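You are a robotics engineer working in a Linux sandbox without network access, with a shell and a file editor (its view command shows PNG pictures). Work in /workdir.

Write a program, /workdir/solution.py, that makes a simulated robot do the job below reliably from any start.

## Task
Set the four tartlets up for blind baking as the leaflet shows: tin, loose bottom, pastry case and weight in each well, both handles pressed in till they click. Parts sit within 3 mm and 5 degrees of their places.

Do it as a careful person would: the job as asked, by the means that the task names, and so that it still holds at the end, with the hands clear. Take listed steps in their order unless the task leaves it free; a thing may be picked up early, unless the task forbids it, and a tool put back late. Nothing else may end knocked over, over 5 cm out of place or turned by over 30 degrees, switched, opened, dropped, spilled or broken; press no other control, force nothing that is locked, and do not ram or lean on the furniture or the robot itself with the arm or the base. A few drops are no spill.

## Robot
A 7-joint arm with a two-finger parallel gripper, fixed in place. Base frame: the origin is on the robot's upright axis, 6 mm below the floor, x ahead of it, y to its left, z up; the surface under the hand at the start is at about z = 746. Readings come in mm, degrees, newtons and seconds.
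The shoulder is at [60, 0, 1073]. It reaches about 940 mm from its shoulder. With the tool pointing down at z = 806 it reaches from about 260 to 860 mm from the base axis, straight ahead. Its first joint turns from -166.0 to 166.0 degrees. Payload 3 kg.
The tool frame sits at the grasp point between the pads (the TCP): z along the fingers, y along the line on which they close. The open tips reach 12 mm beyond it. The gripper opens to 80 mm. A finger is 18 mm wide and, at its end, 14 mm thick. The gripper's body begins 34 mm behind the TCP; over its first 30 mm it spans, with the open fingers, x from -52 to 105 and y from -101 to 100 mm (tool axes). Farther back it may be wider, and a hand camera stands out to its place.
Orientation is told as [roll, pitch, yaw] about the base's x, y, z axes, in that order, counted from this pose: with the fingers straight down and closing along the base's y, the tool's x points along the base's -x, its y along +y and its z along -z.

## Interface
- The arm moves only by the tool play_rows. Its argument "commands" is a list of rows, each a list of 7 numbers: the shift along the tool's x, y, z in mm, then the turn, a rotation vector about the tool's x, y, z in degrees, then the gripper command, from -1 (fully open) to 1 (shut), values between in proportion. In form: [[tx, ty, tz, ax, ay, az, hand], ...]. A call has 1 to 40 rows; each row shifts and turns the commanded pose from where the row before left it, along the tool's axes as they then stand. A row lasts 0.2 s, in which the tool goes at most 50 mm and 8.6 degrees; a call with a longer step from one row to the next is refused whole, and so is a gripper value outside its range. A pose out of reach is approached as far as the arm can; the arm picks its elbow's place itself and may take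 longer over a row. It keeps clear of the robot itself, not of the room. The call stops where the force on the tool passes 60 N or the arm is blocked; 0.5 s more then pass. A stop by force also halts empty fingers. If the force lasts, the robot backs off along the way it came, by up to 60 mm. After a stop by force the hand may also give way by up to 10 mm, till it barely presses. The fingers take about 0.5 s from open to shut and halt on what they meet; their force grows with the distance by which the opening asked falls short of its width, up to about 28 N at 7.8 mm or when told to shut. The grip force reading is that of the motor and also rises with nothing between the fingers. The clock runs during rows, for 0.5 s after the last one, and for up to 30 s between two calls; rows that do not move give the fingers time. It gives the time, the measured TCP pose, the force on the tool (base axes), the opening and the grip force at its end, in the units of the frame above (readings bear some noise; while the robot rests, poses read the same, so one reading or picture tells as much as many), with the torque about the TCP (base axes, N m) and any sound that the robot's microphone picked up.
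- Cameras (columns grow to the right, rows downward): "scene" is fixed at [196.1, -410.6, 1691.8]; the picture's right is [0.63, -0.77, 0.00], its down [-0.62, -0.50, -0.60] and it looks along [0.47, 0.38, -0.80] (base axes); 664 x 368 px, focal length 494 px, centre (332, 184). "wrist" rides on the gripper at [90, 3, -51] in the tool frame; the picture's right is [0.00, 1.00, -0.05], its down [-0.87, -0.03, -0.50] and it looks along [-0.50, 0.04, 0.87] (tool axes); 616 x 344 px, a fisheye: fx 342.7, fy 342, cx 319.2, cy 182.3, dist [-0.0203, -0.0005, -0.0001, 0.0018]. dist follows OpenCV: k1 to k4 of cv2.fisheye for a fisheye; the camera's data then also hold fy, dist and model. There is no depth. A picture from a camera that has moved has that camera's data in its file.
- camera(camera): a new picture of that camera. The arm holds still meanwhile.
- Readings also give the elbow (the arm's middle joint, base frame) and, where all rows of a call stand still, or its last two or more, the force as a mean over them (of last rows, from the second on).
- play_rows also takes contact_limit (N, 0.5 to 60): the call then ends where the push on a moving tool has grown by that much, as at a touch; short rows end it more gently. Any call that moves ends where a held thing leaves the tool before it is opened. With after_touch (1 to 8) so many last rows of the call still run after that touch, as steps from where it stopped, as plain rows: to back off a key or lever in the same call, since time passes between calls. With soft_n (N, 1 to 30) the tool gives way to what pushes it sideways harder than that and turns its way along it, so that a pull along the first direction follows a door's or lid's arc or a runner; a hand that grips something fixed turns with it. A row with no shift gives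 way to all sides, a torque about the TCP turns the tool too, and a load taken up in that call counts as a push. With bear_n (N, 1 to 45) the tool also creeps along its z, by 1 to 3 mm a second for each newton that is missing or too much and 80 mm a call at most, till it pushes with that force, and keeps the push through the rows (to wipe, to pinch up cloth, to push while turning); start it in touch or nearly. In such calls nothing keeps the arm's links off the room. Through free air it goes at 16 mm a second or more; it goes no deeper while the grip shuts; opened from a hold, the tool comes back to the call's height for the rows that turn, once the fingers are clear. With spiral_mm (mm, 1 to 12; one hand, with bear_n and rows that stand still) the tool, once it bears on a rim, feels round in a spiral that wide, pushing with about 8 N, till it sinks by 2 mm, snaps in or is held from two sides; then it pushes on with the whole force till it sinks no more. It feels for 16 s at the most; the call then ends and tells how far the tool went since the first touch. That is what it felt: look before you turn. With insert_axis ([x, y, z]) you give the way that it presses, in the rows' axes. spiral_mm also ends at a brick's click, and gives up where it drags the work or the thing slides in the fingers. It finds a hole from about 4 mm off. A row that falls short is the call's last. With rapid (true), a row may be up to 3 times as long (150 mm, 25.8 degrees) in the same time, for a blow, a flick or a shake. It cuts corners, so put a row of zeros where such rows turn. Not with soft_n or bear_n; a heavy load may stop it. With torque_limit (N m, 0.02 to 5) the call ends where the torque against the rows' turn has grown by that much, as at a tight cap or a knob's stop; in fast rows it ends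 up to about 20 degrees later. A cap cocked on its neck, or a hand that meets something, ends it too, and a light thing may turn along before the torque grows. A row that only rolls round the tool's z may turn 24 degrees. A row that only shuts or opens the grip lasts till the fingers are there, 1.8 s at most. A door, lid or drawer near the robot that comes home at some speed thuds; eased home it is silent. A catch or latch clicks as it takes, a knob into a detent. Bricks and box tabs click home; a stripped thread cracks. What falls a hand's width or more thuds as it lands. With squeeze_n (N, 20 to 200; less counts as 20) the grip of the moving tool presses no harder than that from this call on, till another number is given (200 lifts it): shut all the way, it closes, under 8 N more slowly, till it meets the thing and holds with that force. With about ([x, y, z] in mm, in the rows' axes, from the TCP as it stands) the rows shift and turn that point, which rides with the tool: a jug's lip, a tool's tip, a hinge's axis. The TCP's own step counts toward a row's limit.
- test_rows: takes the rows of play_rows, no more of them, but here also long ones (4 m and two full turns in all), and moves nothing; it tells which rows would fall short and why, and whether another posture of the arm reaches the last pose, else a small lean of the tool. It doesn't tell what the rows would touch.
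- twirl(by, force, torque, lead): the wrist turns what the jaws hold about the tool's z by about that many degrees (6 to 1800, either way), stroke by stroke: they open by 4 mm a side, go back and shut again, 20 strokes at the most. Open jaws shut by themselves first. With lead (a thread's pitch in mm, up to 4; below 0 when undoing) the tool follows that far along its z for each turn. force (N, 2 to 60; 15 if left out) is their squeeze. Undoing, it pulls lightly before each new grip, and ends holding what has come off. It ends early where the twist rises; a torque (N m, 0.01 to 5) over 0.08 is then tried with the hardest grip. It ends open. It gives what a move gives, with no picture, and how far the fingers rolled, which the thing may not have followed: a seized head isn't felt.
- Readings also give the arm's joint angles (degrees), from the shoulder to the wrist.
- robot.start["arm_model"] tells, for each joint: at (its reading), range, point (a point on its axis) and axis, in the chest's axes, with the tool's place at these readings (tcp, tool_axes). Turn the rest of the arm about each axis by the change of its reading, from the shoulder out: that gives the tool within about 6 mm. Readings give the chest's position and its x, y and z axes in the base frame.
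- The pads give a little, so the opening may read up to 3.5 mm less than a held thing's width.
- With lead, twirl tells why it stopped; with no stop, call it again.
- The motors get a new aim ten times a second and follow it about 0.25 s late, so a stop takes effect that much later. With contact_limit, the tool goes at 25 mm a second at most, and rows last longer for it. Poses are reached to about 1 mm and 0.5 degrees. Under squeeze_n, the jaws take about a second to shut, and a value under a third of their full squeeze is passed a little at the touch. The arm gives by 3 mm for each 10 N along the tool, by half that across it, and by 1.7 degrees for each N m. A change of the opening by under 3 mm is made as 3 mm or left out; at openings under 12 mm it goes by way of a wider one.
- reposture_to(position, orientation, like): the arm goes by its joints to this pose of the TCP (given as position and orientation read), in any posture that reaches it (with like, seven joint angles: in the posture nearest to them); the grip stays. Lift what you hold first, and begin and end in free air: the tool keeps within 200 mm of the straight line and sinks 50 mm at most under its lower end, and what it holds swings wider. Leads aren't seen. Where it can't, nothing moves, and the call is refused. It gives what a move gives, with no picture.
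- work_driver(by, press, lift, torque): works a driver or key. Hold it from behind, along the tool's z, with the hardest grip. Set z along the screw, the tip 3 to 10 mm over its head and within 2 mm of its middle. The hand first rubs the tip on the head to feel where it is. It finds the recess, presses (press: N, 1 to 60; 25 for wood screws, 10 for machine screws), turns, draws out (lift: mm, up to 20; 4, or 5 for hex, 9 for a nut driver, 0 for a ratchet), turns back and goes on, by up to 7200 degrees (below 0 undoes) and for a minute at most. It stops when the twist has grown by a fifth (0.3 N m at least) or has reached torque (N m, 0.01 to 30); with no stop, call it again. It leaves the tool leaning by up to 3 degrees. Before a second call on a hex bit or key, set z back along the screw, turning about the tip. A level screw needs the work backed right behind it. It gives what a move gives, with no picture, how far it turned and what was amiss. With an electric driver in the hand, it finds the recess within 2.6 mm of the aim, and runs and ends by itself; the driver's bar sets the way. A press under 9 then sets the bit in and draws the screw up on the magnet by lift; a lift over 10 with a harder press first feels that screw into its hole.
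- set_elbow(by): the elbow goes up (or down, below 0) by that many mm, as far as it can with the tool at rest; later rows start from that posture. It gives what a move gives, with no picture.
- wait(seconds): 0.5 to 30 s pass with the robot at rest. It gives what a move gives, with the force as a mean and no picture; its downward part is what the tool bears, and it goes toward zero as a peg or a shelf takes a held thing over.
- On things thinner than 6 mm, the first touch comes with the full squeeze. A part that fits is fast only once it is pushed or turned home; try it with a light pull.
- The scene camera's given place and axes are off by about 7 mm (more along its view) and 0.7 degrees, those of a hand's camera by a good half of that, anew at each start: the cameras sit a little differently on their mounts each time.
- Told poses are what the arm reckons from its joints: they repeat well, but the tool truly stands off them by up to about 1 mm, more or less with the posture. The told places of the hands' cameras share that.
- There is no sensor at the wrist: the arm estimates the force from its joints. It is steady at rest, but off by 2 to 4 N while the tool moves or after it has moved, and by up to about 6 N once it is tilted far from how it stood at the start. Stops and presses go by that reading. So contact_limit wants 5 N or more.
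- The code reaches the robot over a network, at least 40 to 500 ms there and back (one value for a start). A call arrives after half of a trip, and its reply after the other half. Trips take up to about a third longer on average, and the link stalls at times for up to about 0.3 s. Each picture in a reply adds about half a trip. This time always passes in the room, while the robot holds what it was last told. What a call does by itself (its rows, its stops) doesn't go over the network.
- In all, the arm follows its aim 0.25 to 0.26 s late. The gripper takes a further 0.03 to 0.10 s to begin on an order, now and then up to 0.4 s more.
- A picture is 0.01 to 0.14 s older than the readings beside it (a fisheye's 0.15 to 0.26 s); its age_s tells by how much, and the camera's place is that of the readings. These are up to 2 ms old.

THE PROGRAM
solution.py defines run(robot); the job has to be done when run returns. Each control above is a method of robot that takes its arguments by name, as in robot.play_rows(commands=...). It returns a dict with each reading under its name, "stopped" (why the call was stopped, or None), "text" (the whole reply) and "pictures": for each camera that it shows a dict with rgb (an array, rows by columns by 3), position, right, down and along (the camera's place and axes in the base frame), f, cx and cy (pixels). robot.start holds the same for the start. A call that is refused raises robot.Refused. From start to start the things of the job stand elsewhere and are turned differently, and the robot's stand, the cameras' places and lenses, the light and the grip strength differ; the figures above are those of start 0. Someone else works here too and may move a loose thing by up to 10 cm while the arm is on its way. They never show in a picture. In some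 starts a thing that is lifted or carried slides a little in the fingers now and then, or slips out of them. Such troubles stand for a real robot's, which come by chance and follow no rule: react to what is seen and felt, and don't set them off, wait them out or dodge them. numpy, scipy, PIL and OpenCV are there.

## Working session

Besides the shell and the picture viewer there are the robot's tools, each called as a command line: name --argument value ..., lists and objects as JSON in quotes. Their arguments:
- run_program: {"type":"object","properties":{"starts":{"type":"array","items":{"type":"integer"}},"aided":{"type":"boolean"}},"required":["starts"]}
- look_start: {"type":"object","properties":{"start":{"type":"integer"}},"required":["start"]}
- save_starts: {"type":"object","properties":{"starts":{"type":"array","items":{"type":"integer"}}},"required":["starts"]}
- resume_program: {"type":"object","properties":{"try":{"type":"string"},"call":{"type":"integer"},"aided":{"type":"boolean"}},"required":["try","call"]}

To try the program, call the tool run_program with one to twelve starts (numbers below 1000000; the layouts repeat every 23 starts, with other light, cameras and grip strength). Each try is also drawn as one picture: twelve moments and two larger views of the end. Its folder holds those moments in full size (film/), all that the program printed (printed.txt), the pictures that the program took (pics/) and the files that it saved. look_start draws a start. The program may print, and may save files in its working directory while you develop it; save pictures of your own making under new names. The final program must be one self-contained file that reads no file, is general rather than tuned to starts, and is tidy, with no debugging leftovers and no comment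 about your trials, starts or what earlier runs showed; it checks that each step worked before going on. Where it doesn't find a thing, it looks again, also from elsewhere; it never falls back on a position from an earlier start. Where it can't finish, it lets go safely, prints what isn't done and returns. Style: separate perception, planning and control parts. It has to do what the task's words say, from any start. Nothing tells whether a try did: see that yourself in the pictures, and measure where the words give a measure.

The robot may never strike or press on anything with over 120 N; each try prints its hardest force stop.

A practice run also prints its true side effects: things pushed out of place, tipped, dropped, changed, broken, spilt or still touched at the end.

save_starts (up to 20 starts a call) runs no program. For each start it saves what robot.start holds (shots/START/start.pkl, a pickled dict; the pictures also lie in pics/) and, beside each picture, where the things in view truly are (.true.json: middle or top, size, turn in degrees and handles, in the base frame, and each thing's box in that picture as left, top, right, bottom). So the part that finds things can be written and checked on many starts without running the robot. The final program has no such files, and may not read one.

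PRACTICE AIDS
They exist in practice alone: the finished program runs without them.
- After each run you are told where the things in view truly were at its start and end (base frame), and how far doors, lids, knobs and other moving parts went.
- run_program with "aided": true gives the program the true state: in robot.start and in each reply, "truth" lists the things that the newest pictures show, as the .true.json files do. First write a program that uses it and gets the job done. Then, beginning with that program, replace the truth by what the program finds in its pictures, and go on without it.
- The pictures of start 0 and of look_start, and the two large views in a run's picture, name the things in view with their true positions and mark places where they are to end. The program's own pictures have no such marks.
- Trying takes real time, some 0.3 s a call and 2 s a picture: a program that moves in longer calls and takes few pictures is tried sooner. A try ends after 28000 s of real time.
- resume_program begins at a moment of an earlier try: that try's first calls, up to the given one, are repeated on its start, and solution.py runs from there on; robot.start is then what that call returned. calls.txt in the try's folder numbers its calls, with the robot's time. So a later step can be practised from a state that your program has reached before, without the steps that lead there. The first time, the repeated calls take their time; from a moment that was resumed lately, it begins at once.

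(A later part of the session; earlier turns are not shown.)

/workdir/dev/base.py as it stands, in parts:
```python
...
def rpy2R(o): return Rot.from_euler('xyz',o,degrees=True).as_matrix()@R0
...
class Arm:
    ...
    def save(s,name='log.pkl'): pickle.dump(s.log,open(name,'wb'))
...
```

```bash
cd /workdir; ls runs/004_start1 runs/004_start1/pics; head -c 4500 runs/004_start1/printed.txt; echo; tail -12 runs/004_start1/calls.txt | cut -c1-400
```

```text
runs/004_start1:
calls.txt
film
film.png
log.pkl
pics
printed.txt
solution.py

runs/004_start1/pics:
000_scene.json
000_scene.png
000_wrist.json
000_wrist.png
002_wrist.json
002_wrist.png
005_wrist.json
005_wrist.png
008_wrist.json
008_wrist.png
010_wrist.json
010_wrist.png
013_wrist.json
013_wrist.png
015_wrist.json
015_wrist.png
017_wrist.json
017_wrist.png
021_wrist.json
021_wrist.png
026_wrist.json
026_wrist.png
031_wrist.json
031_wrist.png
036_wrist.json
036_wrist.png
041_wrist.json
041_wrist.png
046_wrist.json
046_wrist.png
051_wrist.json
051_wrist.png
056_wrist.json
056_wrist.png
060_wrist.json
060_wrist.png
065_wrist.json
065_wrist.png
068_scene.json
068_scene.png
go [ 500  100 1050] err [ 0.3 -0.1 -0.2] [0.1 0.1 0.1] t 1.5 F [-1.5, 1.3, 2.3] w 80.1 0.1
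dict_keys(['stopped', 'text', 't', 'position', 'orientation', 'wrist_force', 'torque', 'grip_width', 'grasp_force', 'joint angles', 'elbow', "joints allow a turn about the tool's z of", 'chest position', 'chest axes', 'truth', 'pictures']) t: 1.5
position: [500.3, 99.9, 1049.8]
orientation: [0.1, 0.1, 0.1]
wrist_force: [-1.5, 1.3, 2.3]
torque: [0.07, -0.01, -0.08]
grip_width: 80.1
grasp_force: 0.1
joint angles: [24.1, -15.3, -10.9, 138.4, -3.3, 56.8, 15.3]
elbow: [60.9, -17.1, 1398.9]
joints allow a turn about the tool's z of: [110.0, -260.0]
chest position: [0.0, -0.0, 1073.2]
chest axes: [[1.0, -0.0001, 0.0], [0.0001, 1.0, 0.0], [0.0, 0.0, 1.0]] [] 0.6927645206451416
dict_keys(['stopped', 'text', 'taken', 'truth', 'pictures']) taken [{'name': 'round tartlet tin', 'centre': [675.0, 267.0, 764.0], 'size': [58.0, 58.0, 19.0], 'yaw': -105.0, 'tilt': 0, 'foot_top_z': [755.0, 774.0]}, {'name': 'round tin bottom', 'centre': [694.0, 335.0, 767.0], 'size': [41.0, 41.0, 2.0], 'yaw': 86.0, 'tilt': 0, 'foot_top_z': [767.0, 768.0]}, {'name': 'round pastry case', 'centre': [768.0, 258.0, 765.0], 'size': [53.0, 53.0, 20.0], 'yaw': -174.0, 'tilt': 0, 'foot_top_z': [755.0, 775.0]}, {'name': 'round pie weight', 'centre': [596.0, -183.0, 773.0], 'size': [40.0, 40.0, 36.0], 'yaw': -10.0, 'tilt': 0, 'foot_top_z': [755.0, 791.0]}, {'name': 'square tartlet tin', 'centre': [703.0, -114.0, 764.0], 'size': [58.0, 58.0, 19.0], 'yaw': 167.0, 'tilt': 0, 'foot_top_z': [755.0, 774.0]}, {'name': 'square tin bottom', 'centre': [679.0, 424.0, 767.0], 'size': [41.0, 41.0, 2.0], 'yaw': 131.0, 'tilt': 0, 'foot_top_z': [767.0, 768.0]}, {'name': 'square pastry case', 'centre': [822.0, -84.0, 765.0], 'size': [53.0, 53.0, 20.0], 'yaw': 105.0, 'tilt': 0, 'foot_top_z': [755.0, 775.0]}, {'name': 'square pie weight',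 'centre': [740.0, -178.0, 773.0], 'size': [40.0, 40.0, 36.0], 'yaw': -41.0, 'tilt': 0, 'foot_top_z': [755.0, 791.0]}, {'name': 'square tartlet tin', 'centre': [773.0, 340.0, 764.0], 'size': [58.0, 58.0, 19.0], 'yaw': 38.0, 'tilt': 0, 'foot_top_z': [755.0, 774.0]}, {'name': 'square tin bottom', 'centre': [601.0, 236.0, 767.0], 'size': [41.0, 41.0, 2.0], 'yaw': 104.0, 'tilt': 0, 'foot_top_z': [767.0, 768.0]}, {'name': 'square pastry case', 'centre': [810.0, -281.0, 765.0], 'size': [53.0, 53.0, 20.0], 'yaw': -83.0, 'tilt': 0, 'foot_top_z': [755.0, 775.0]}, {'name': 'square pie weight', 'centre': [602.0, -42.0, 773.0], 'size': [40.0, 40.0, 36.0], 'yaw': 59.0, 'tilt': 0, 'foot_top_z': [755.0, 791.0]}, {'name': 'round tartlet tin', 'centre': [823.0, -202.0, 764.0], 'size': [58.0, 58.0, 19.0], 'yaw': 43.0, 'tilt': 0, 'foot_top_z': [755.0, 774.0]}, {'name': 'round tin bottom', 'centre': [599.0, 326.0, 767.0], 'size': [41.0, 41.0, 2.0], 'yaw': 117.0, 'tilt': 0, 'foot_top_z': [767.0, 768.0]}, {'name': 'round pastry case', 'centre': [752.0, 445.0, 765.0], 'size': [53.0, 53.0, 20.0], 'yaw': 127.0, 'tilt': 0, 'foot_top_z': [755.0, 775.0]}, {'name': 'round pie weight', 'centre': [744.0, -256.0, 773.0], 'size': [40.0, 40.0, 36.0], 'yaw': -95.0, 'tilt': 0, 'foot_top_z': [755.0, 791.0]}] 1.5751488208770752
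{'stopped': None, 'text': 'would fall short: row 1 (row 1: the arm is stretched; short by 255.0 mm and 0.0 degrees; no clear posture reaches the last pose from here)', 'would fall short': 'row 1 (row 1: the arm is stretched; short by 255.0 mm and 0.0 degrees; no clear posture reaches the last pose from here)', 'truth': [{'name': 'round tartlet tin', 'centre': [675.0, 267.0, 764.0], 'size': [58.0, 58.0, 19.0], 'yaw': -105.0, 'tilt': 0, 'foot_top_z': [755.0, 774.0]}, {'name': 'round tin bottom', 'centre': [694.0, 335.0, 767.0], 'size': [41.0, 41.0, 2.0], 'yaw': 86.0, 'tilt': 0, 'foot_top_z': [767.0, 768.0]}, {'name': 'round pastry case', 'centre': [768.0, 258.0, 765.0], 'size': [53.0, 53.0, 20.0], 'yaw': -174.0, 'tilt': 0, 'foot_top_z': [755.0, 775.0]}, {'name': 'round pie weight', 'centre': [596.0, -183.0, 773.0], 'size': [40.0, 40.0, 36.0], 'yaw': -10.0, 'tilt': 0, 'foot_top_z': [755.0, 791.0]}, {'name': 'square tartlet tin', 'centre': [703.0, -114.0, 764.0], 'size': [58.0, 58.0, 19.0], 'yaw': 167.0, 'tilt': 0, 'foot_top_z': [755.0, 774.0]}, {'name': 'square tin bottom', 'centre': [679.0, 424.0, 767.0], 'size': [41.0, 41.0, 2.0], 'yaw': 131.0, 'tilt': 0, 'foot_top_z': [767.0, 768.0]}, {'name': 'square pastry case', 'centre': [822.0, -84.0, 765.0], 'size': [53.0, 53.0, 20.
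45 59.4 s play_rows
46 59.6 s camera
47 61.2 s play_rows
48 63.2 s play_rows
49 64.3 s play_rows
50 64.6 s camera
51 65.8 s play_rows
52 67.4 s play_rows
53 69.5 s play_rows
54 69.8 s camera
55 71.9 s play_rows
56 72.2 s camera
```

```bash
cd /workdir && grep -E '^(go|STOP)' runs/004_start1/printed.txt | head -14; cat > dev/mont.py <<'EOF'
import sys,glob
from PIL import Image, ImageDraw
def mont(files,out,cols=2,scale=1.5):
    ims=[Image.open(f).convert('RGB') if isinstance(f,str) else Image.fromarray(f) for f in files]
    w=int(max(i.width for i in ims)*scale);h=int(max(i.height for i in ims)*scale)
    W=Image.new('RGB',(w*cols,h*((len(ims)+cols-1)//cols)))
    for k,i in enumerate(ims):
        j=i.resize((int(i.width*scale),int(i.height*scale)),Image.LANCZOS)
        if isinstance(files[k],str): ImageDraw.Draw(j).text((2,2),files[k].split('/')[-1],fill=(0,255,0))
        W.paste(j,((k%cols)*w,(k//cols)*h))
    W.save(out)
if __name__=='__main__':
    mont(sys.argv[4:],sys.argv[1],int(sys.argv[2]),float(sys.argv[3]))
EOF
P=runs/004_start1/pics; python3 dev/mont.py v/a.png 2 1.5 $P/{002,005,008,013,015,017}_wrist.png;  python3 dev/mont.py v/b.png 2 1.5 $P/{021,026,031,036,041,046}_wrist.png
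```

```text
go [ 500  100 1050] err [ 0.3 -0.1 -0.2] [0.1 0.1 0.1] t 1.5 F [-1.5, 1.3, 2.3] w 80.1 0.1
go [659.6  78.  908.5] err [ 0.1 -0.8 -0.2] [0.  0.2 0. ] t 4.1 F [-1.1, -0.3, 0.4] w 80.1 0.1
go [728.8  78.  919.9] err [-0.  -0.5  0.5] [ 0.1 -0.2  0.1] t 6.1 F [-2.9, -1.1, -1.0] w 80.1 0.1
go [692.3  37.1 884.6] err [-0.2 -0.1  0.5] [-0.2  0.   0.1] t 9.1 F [-2.8, 0.2, 1.1] w 80.1 0.1
go [705.4 110.4 884.6] err [0.3 0.6 0.2] [ 0.1 -0.2 -0.4] t 13.5 F [-1.8, 0.8, -1.2] w 80.1 0.0
go [707.9  76.8 844.8] err [ 0.9  0.4 -0.5] [ 0.1  0.2 -0. ] t 16.3 F [-3.0, 0.3, 2.0] w 80.1 0.0
go [650  70 950] err [-0.2  0.5  0.1] [ 0.1 -0.2  0.1] t 18.4 F [-1.7, 2.2, 1.3] w 80.1 0.0
go [612.4 287.1 920. ] err [-0.4  0.8  1. ] [ 0.2  0.  -0.1] t 20.9 F [-0.9, 0.1, 0.2] w 80.1 0.1
go [612.4 287.1 869.8] err [ 1.1  0.1 -0.4] [ 0.1  0.  -0. ] t 22.1 F [-1.4, 0.5, 0.8] w 80.1 0.1
go [612.4 287.1 920. ] err [-0.2 -0.2 -0.5] [ 0.1 -0.1  0.1] t 23.6 F [-4.0, -0.5, 0.5] w 80.1 0.1
STOP stopped in row 7: the arm was blocked (forearm on something outside); the commanded pose is now the measured one
go [509.3 287.4 920. ] err [5.9 1.9 4. ] [ 0.4  1.7 -0.3] t 26.0 F [-1.1, -0.1, 1.3] w 80.1 0.1
STOP stopped in row 2: the arm was blocked (forearm on something outside); the commanded pose is now the measured one
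go [509.3 287.4 849.6] err [ 7.4  2.3 73.5] [ 0.6  1.3 -0.6] t 27.0 F [0.0, 0.5, 1.7] w 80.1 0.0
```

View /workdir/v/a.png

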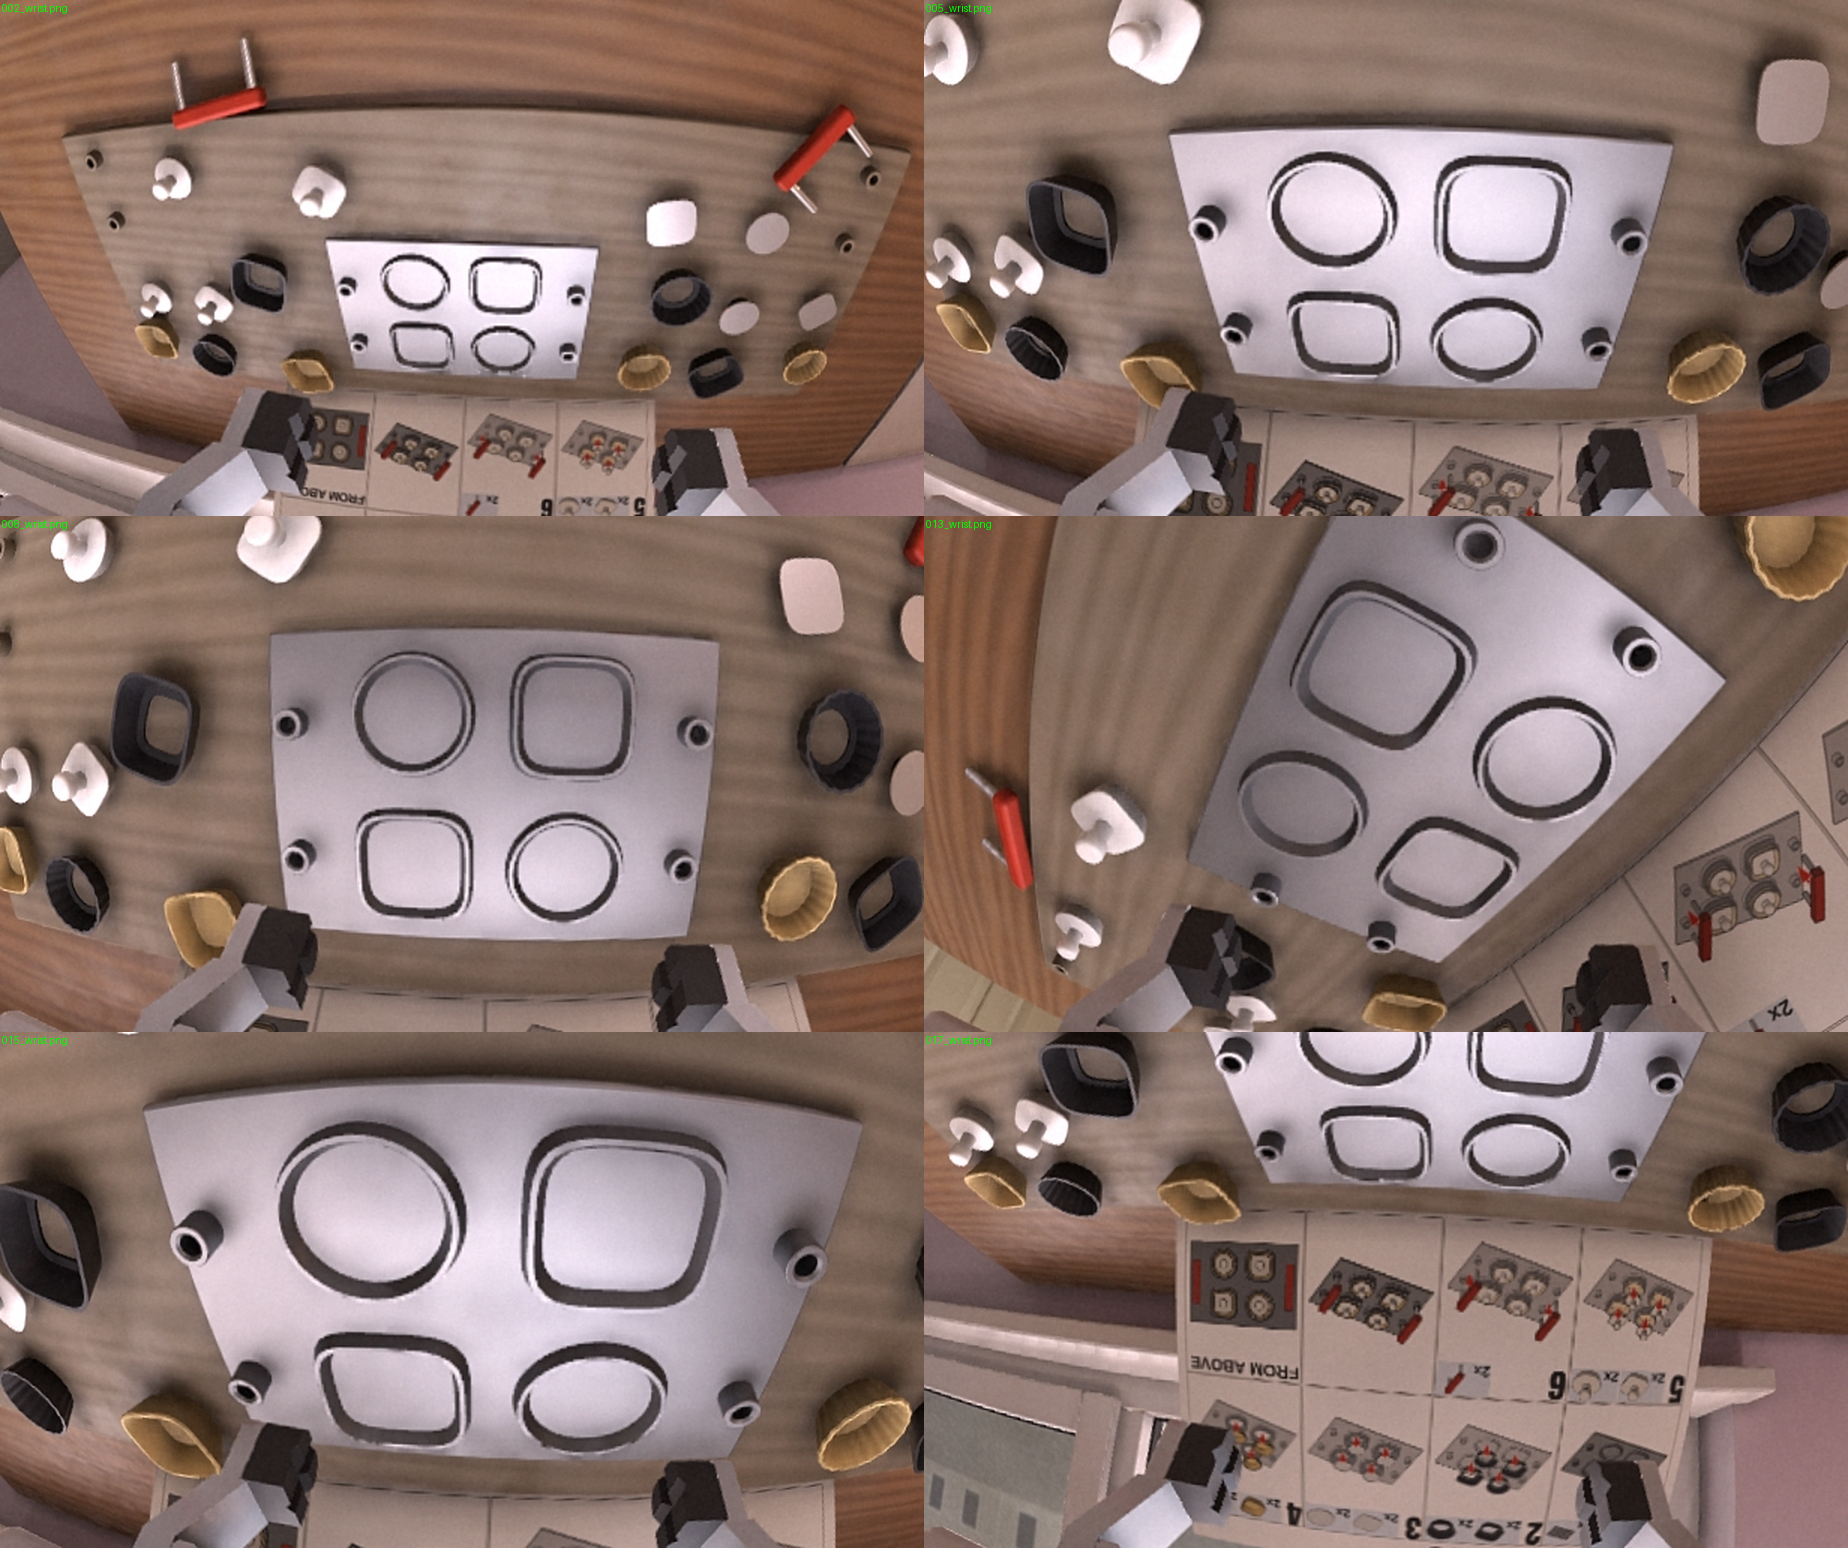

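View /workdir/v/b.png

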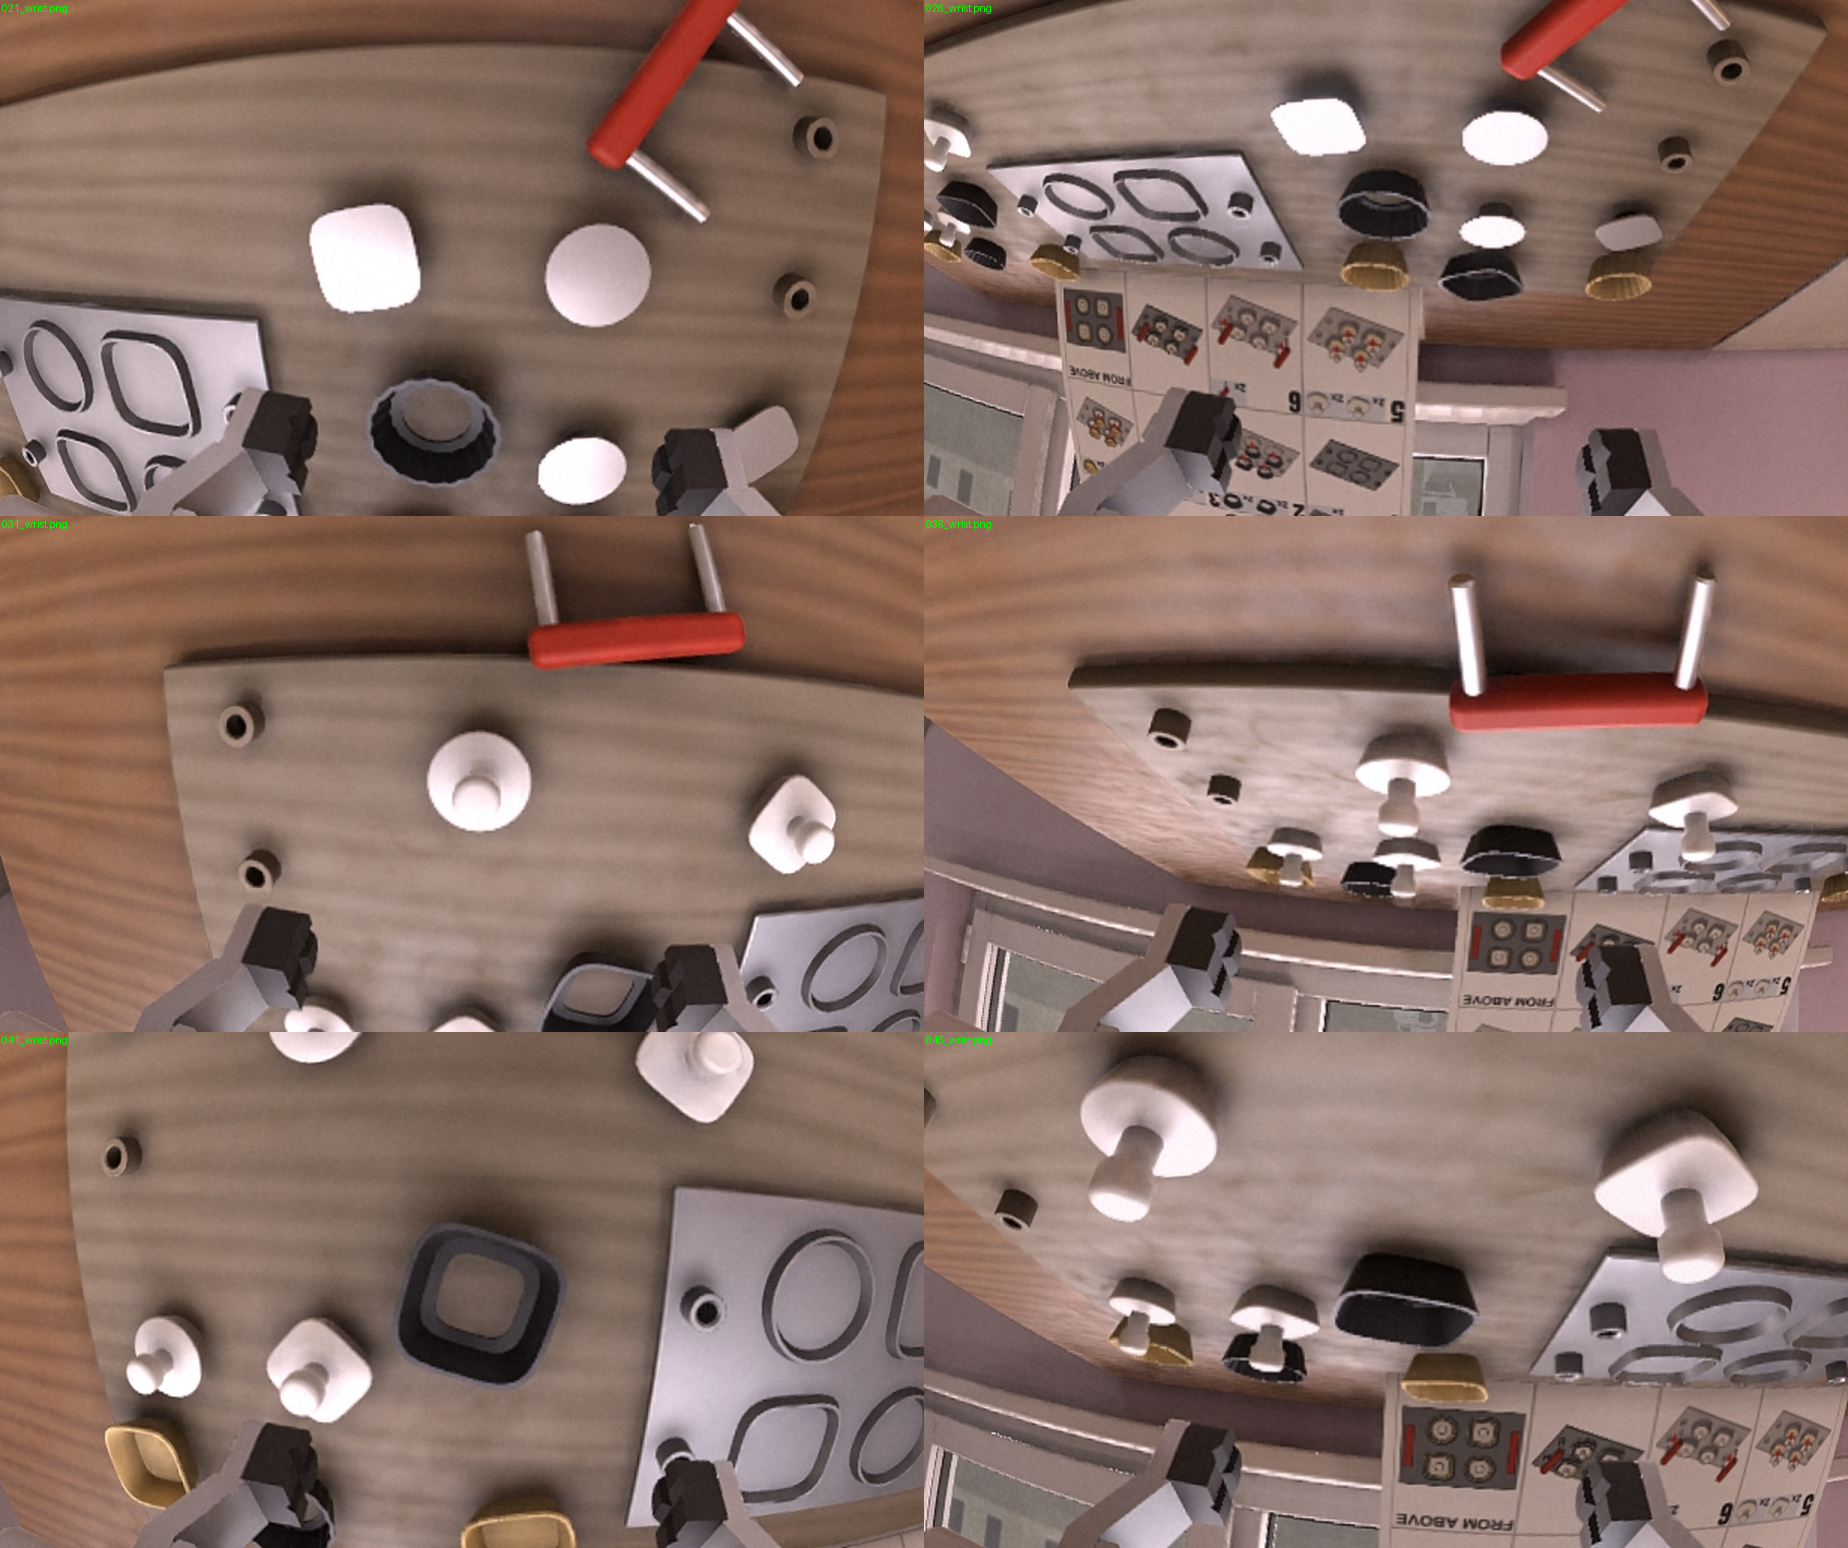

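```bash
cd /workdir && grep -E '^(STOP)' runs/004_start1/printed.txt; ls runs/004_start1/film; python3 -c "
import pickle,numpy as np
for s in list(range(27))+[46,47]:
    st=pickle.load(open(f'/workdir/shots/{s}/start.pkl','rb'))
    import sys; sys.path.insert(0,'dev')
    from base import *
    w=st['pictures']['wrist'];R=rpy2R(st['orientation'])
    print(s,st['pictures']['scene']['position'],st['elbow'],np.round(R.T@(w['position']-st['position'])),np.round(R.T@w['along'],2),w['f'],st['joint angles'][2])
"
```

```text
STOP stopped in row 7: the arm was blocked (forearm on something outside); the commanded pose is now the measured one
STOP stopped in row 2: the arm was blocked (forearm on something outside); the commanded pose is now the measured one
00_0s.png
01_6s.png
02_19s.png
03_26s.png
04_31s.png
05_37s.png
06_48s.png
07_53s.png
08_59s.png
09_65s.png
10_72s.png
11_72s.png
0 [ 196.1 -410.6 1691.8] [35.0, -24.0, 1398.1] [ 89.   2. -50.] [-0.5   0.04  0.87] 342.7 1.3
1 [ 422.   171.8 1808.1] [15.7, -26.9, 1396.2] [ 91.  -4. -49.] [-0.6  -0.02  0.8 ] 344.7 0.1
2 [ 396.7    0.  1831.5] [60.1, 1.1, 1400.1] [ 84.  -2. -46.] [-0.53 -0.07  0.85] 313.1 0.9
3 [ 360.5  -55.2 1836.6] [-13.0, -0.9, 1391.0] [ 87.  -1. -47.] [-0.57 -0.05  0.82] 334.0 -12.2
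4 [ 385.5 -370.3 1782.3] [86.1, 6.1, 1398.1] [ 83.  -0. -46.] [-0.55  0.05  0.84] 335.1 0.3
5 [ 295.7  353.  1819.1] [10.2, 3.9, 1396.1] [ 90.  -4. -51.] [-0.58 -0.06  0.81] 325.0 -1.0
6 [ 372.7  -38.4 1803.9] [33.1, -34.9, 1397.0] [ 92.  -0. -48.] [-0.49 -0.07  0.87] 332.6 -23.4
7 [ 309.   624.2 1550.9] [-1.1, -2.1, 1394.0] [ 86.   0. -49.] [-0.52  0.01  0.85] 319.2 -1.2
8 [ 281.5  617.4 1396.1] [21.9, -128.1, 1371.2] [ 82.  -4. -45.] [-0.54  0.04  0.84] 333.8 -72.4
9 [ 3.5020e+02 -1.2000e+00  1.8027e+03] [-41.0, 43.1, 1381.2] [ 88.  -2. -46.] [-0.49  0.06  0.87] 314.1 -1.8
10 [ 376.3 -106.6 1836.3] [4.0, -47.1, 1391.0] [ 87.  -1. -51.] [-0.55  0.04  0.83] 312.2 -32.5
11 [ 372.9  -88.3 1805.3] [44.1, -34.0, 1397.0] [ 87.  -6. -45.] [-0.6   0.05  0.8 ] 315.3 -23.6
12 [ 254.4 -341.4 2076.9] [95.9, 23.3, 1397.1] [ 92.  -3. -51.] [-0.63 -0.    0.78] 337.3 0.2
13 [   5.1 1241.3 1845.3] [-40.1, -62.0, 1376.9] [ 91.   2. -47.] [-0.59 -0.04  0.8 ] 318.3 -47.7
14 [ 385.5  -43.6 1823.3] [-24.1, -51.0, 1384.9] [ 86.   2. -50.] [-0.55  0.04  0.83] 315.5 -36.1
15 [ 329.9  -28.1 1799.4] [57.1, -0.9, 1400.1] [ 90.  -6. -51.] [-0.53  0.05  0.85] 343.0 0.4
16 [ 446.2  658.5 1591.5] [53.0, -1.1, 1400.0] [ 89.   3. -50.] [-0.58 -0.    0.82] 314.6 -1.3
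17 [ 362.2   99.2 1890. ] [46.8, -23.9, 1398.0] [ 89.   3. -49.] [-0.61  0.04  0.79] 311.0 0.9
18 [ 182.1 -923.9 1688.3] [9.9, -13.0, 1396.0] [ 90.  -2. -48.] [-0.52 -0.    0.86] 331.8 1.6
19 [ 358.7 -353.4 1785.1] [36.9, -20.0, 1398.0] [ 86.   2. -47.] [-0.59 -0.06  0.8 ] 331.0 0.0
20 [ 479.4  599.6 1534.6] [-45.2, -12.0, 1382.0] [ 87.   1. -50.] [-0.51  0.04  0.86] 332.4 -26.7
21 [ 308.4  -98.6 1763.3] [34.9, -18.0, 1398.0] [ 92.  -5. -46.] [-0.57  0.06  0.82] 320.9 1.1
22 [ 400.7    3.7 1811.1] [17.2, -24.9, 1396.2] [ 88.   4. -50.] [-0.52  0.05  0.85] 310.8 0.5
23 [ 361.  -169.4 1812.5] [-52.9, -22.2, 1378.1] [ 90.  -4. -51.] [-0.59  0.01  0.81] 323.1 -1.4
24 [ 437.7   44.9 1809.3] [94.1, -25.2, 1397.0] [ 85.  -4. -48.] [-0.55  0.07  0.83] 303.7 -24.1
25 [ 338.   574.7 1676.8] [-16.1, -44.0, 1388.1] [ 89.  -0. -51.] [-0.57  0.01  0.82] 339.1 -33.2
26 [ 290.2 -594.4 1434.8] [91.0, 51.0, 1394.1] [ 91.  -0. -50.] [-0.62 -0.02  0.78] 325.7 0.2
46 [ 407.6  344.9 1816.4] [40.0, -19.1, 1398.0] [ 86.  -3. -50.] [-0.58  0.02  0.82] 347.8 0.1
47 [ 350.6  206.5 1801. ] [-22.1, -2.0, 1389.0] [ 87.  -4. -48.] [-0.55 -0.05  0.84] 337.7 -13.8
```

View /workdir/runs/004_start1/film.png

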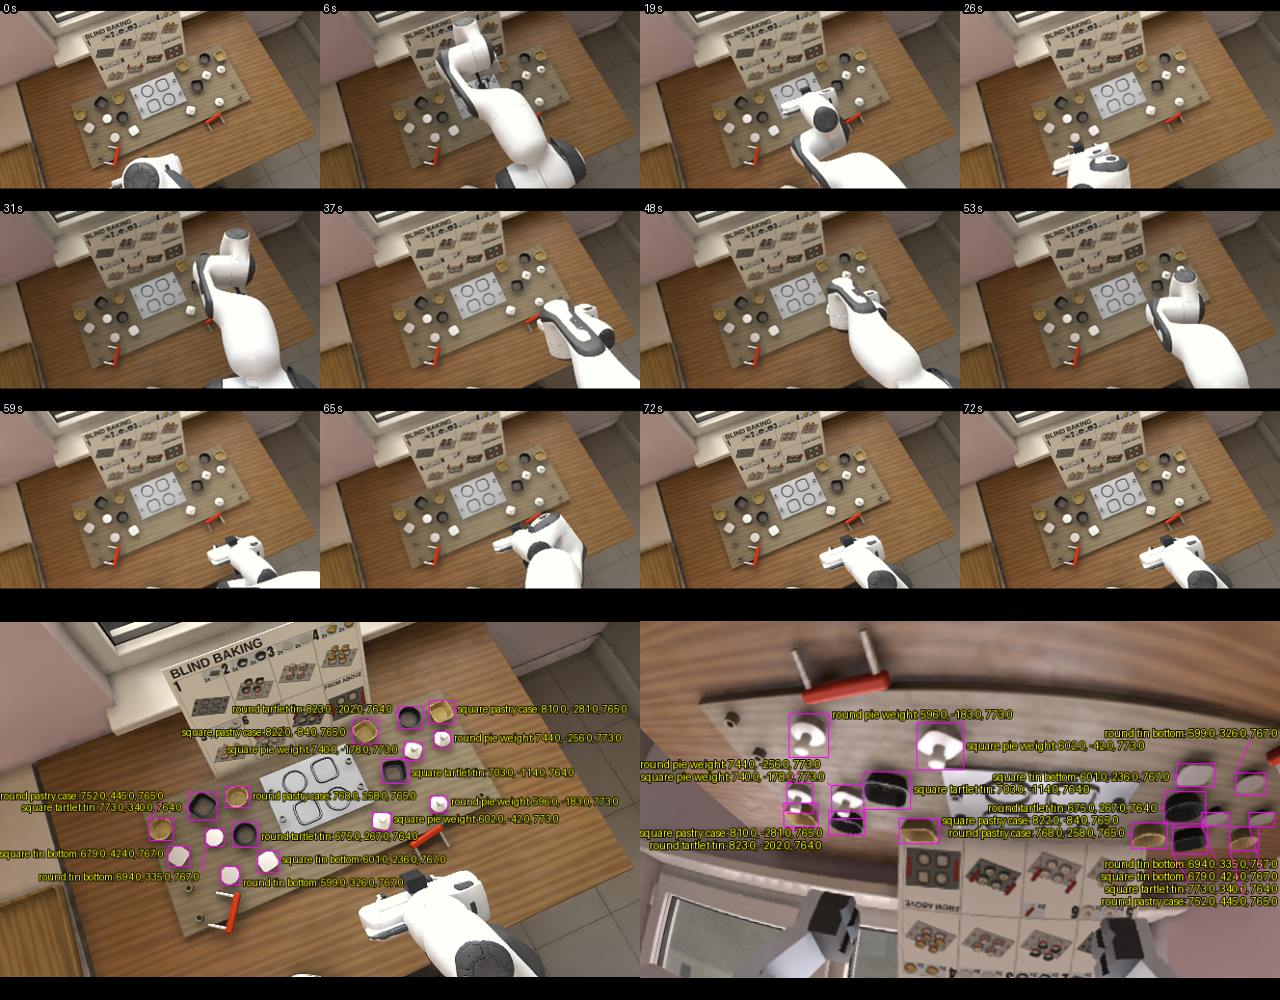

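```bash
cd /workdir && python3 dev/mont.py v/a.png 3 1.0 shots/1/pics/000_wrist.png shots/{24,47,25,26,46}/pics/000_scene.png shots/22/pics/000_wrist.png shots/{13,18}/pics/000_scene.png
```

```text
(no output)
```

View /workdir/v/a.png

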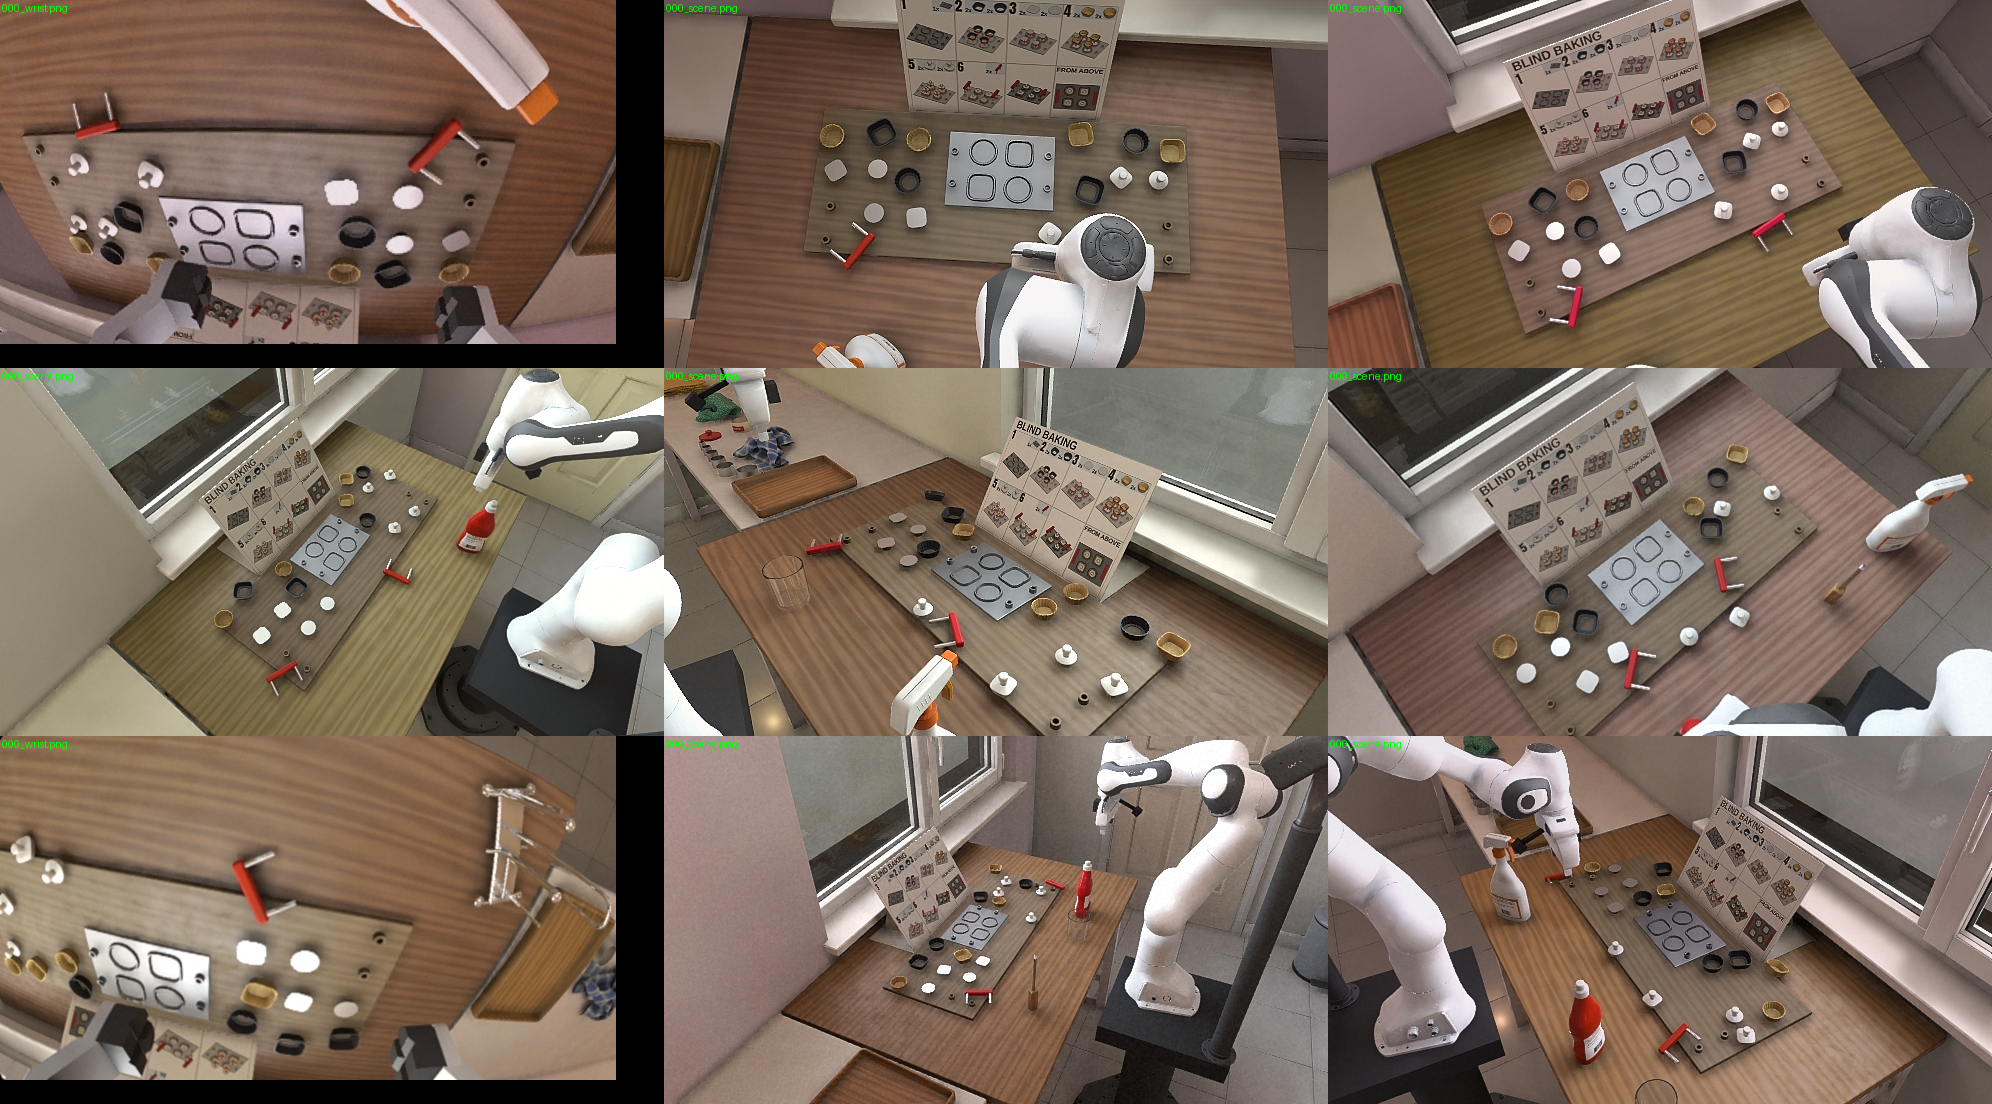

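```bash
cd /workdir
cat > dev/cam.py <<'EOF'
import numpy as np, cv2, pickle
from scipy.spatial.transform import Rotation as Rot
from scipy import ndimage as ndi, optimize as opt
class V:
    def __init__(s,p):
        s.rgb=np.asarray(p['rgb']); s.p0=np.array(p['position'],float)
        A=np.array([p['right'],p['down'],p['along']],float).T; u,_,vt=np.linalg.svd(A); s.A0=u@vt
        s.f=np.array([p['f'],p.get('fy',p['f'])]); s.c=np.array([p['cx'],p['cy']]); s.k=p.get('dist')
        s.img=cv2.GaussianBlur(s.rgb.astype(np.float32),(0,0),0.6); s.set(np.zeros(6))
    def set(s,c):
        s.p=s.p0+s.A0@c[:3]; s.A=s.A0@Rot.from_rotvec(np.radians(c[3:6])).as_matrix(); s.fs=1+(c[6] if len(c)>6 else 0)/100
    def proj(s,P):
        q=(np.asarray(P,float)-s.p)@s.A
        if s.k is None: return q[...,:2]/q[...,2:]*s.f+s.c
        r=np.hypot(q[...,0],q[...,1])+1e-9; t=np.arctan2(r,q[...,2]); t2=t*t;k=s.k
        d=t*(1+t2*(k[0]+t2*(k[1]+t2*(k[2]+t2*k[3]))))
        return q[...,:2]*(d/r)[...,None]*s.f*s.fs+s.c
    def samp(s,uv,img=None):
        uv=np.asarray(uv,np.float32)
        return cv2.remap(s.img if img is None else img,uv[...,0],uv[...,1],cv2.INTER_CUBIC)
    def rect(s,x0,x1,y0,y1,z,res):
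        X,Y=np.meshgrid(np.arange(x1,x0,-res),np.arange(y1,y0,-res),indexing='ij')
        return s.samp(s.proj(np.stack([X,Y,X*0+z],-1)),s.rgb)
def load(run):
    L=pickle.load(open(run+'/log.pkl','rb'))
    return [V(list(r['pictures'].values())[0]) for t,r in L]
EOF
cat > dev/g1.py <<'EOF'
from cam import *
from mont import mont
vs=load('runs/004_start1')
ims=[]
for i in (2,5):
    im=vs[i].rect(620,840,-70,210,758,1/3).copy()
    for x in range(620,840,20): cv2.line(im,(0,(840-x)*3),(12,(840-x)*3),(0,255,0)); cv2.putText(im,str(x),(14,(840-x)*3+4),0,.4,(0,255,0))
    for y in range(-60,210,20): cv2.line(im,((210-y)*3,0),((210-y)*3,12),(0,255,0)); cv2.putText(im,str(y),((210-y)*3-8,24),0,.4,(0,255,0))
    ims.append(im)
mont(ims,'v/a.png',2,1)
EOF
python3 dev/g1.py
```

```text
(no output)
```

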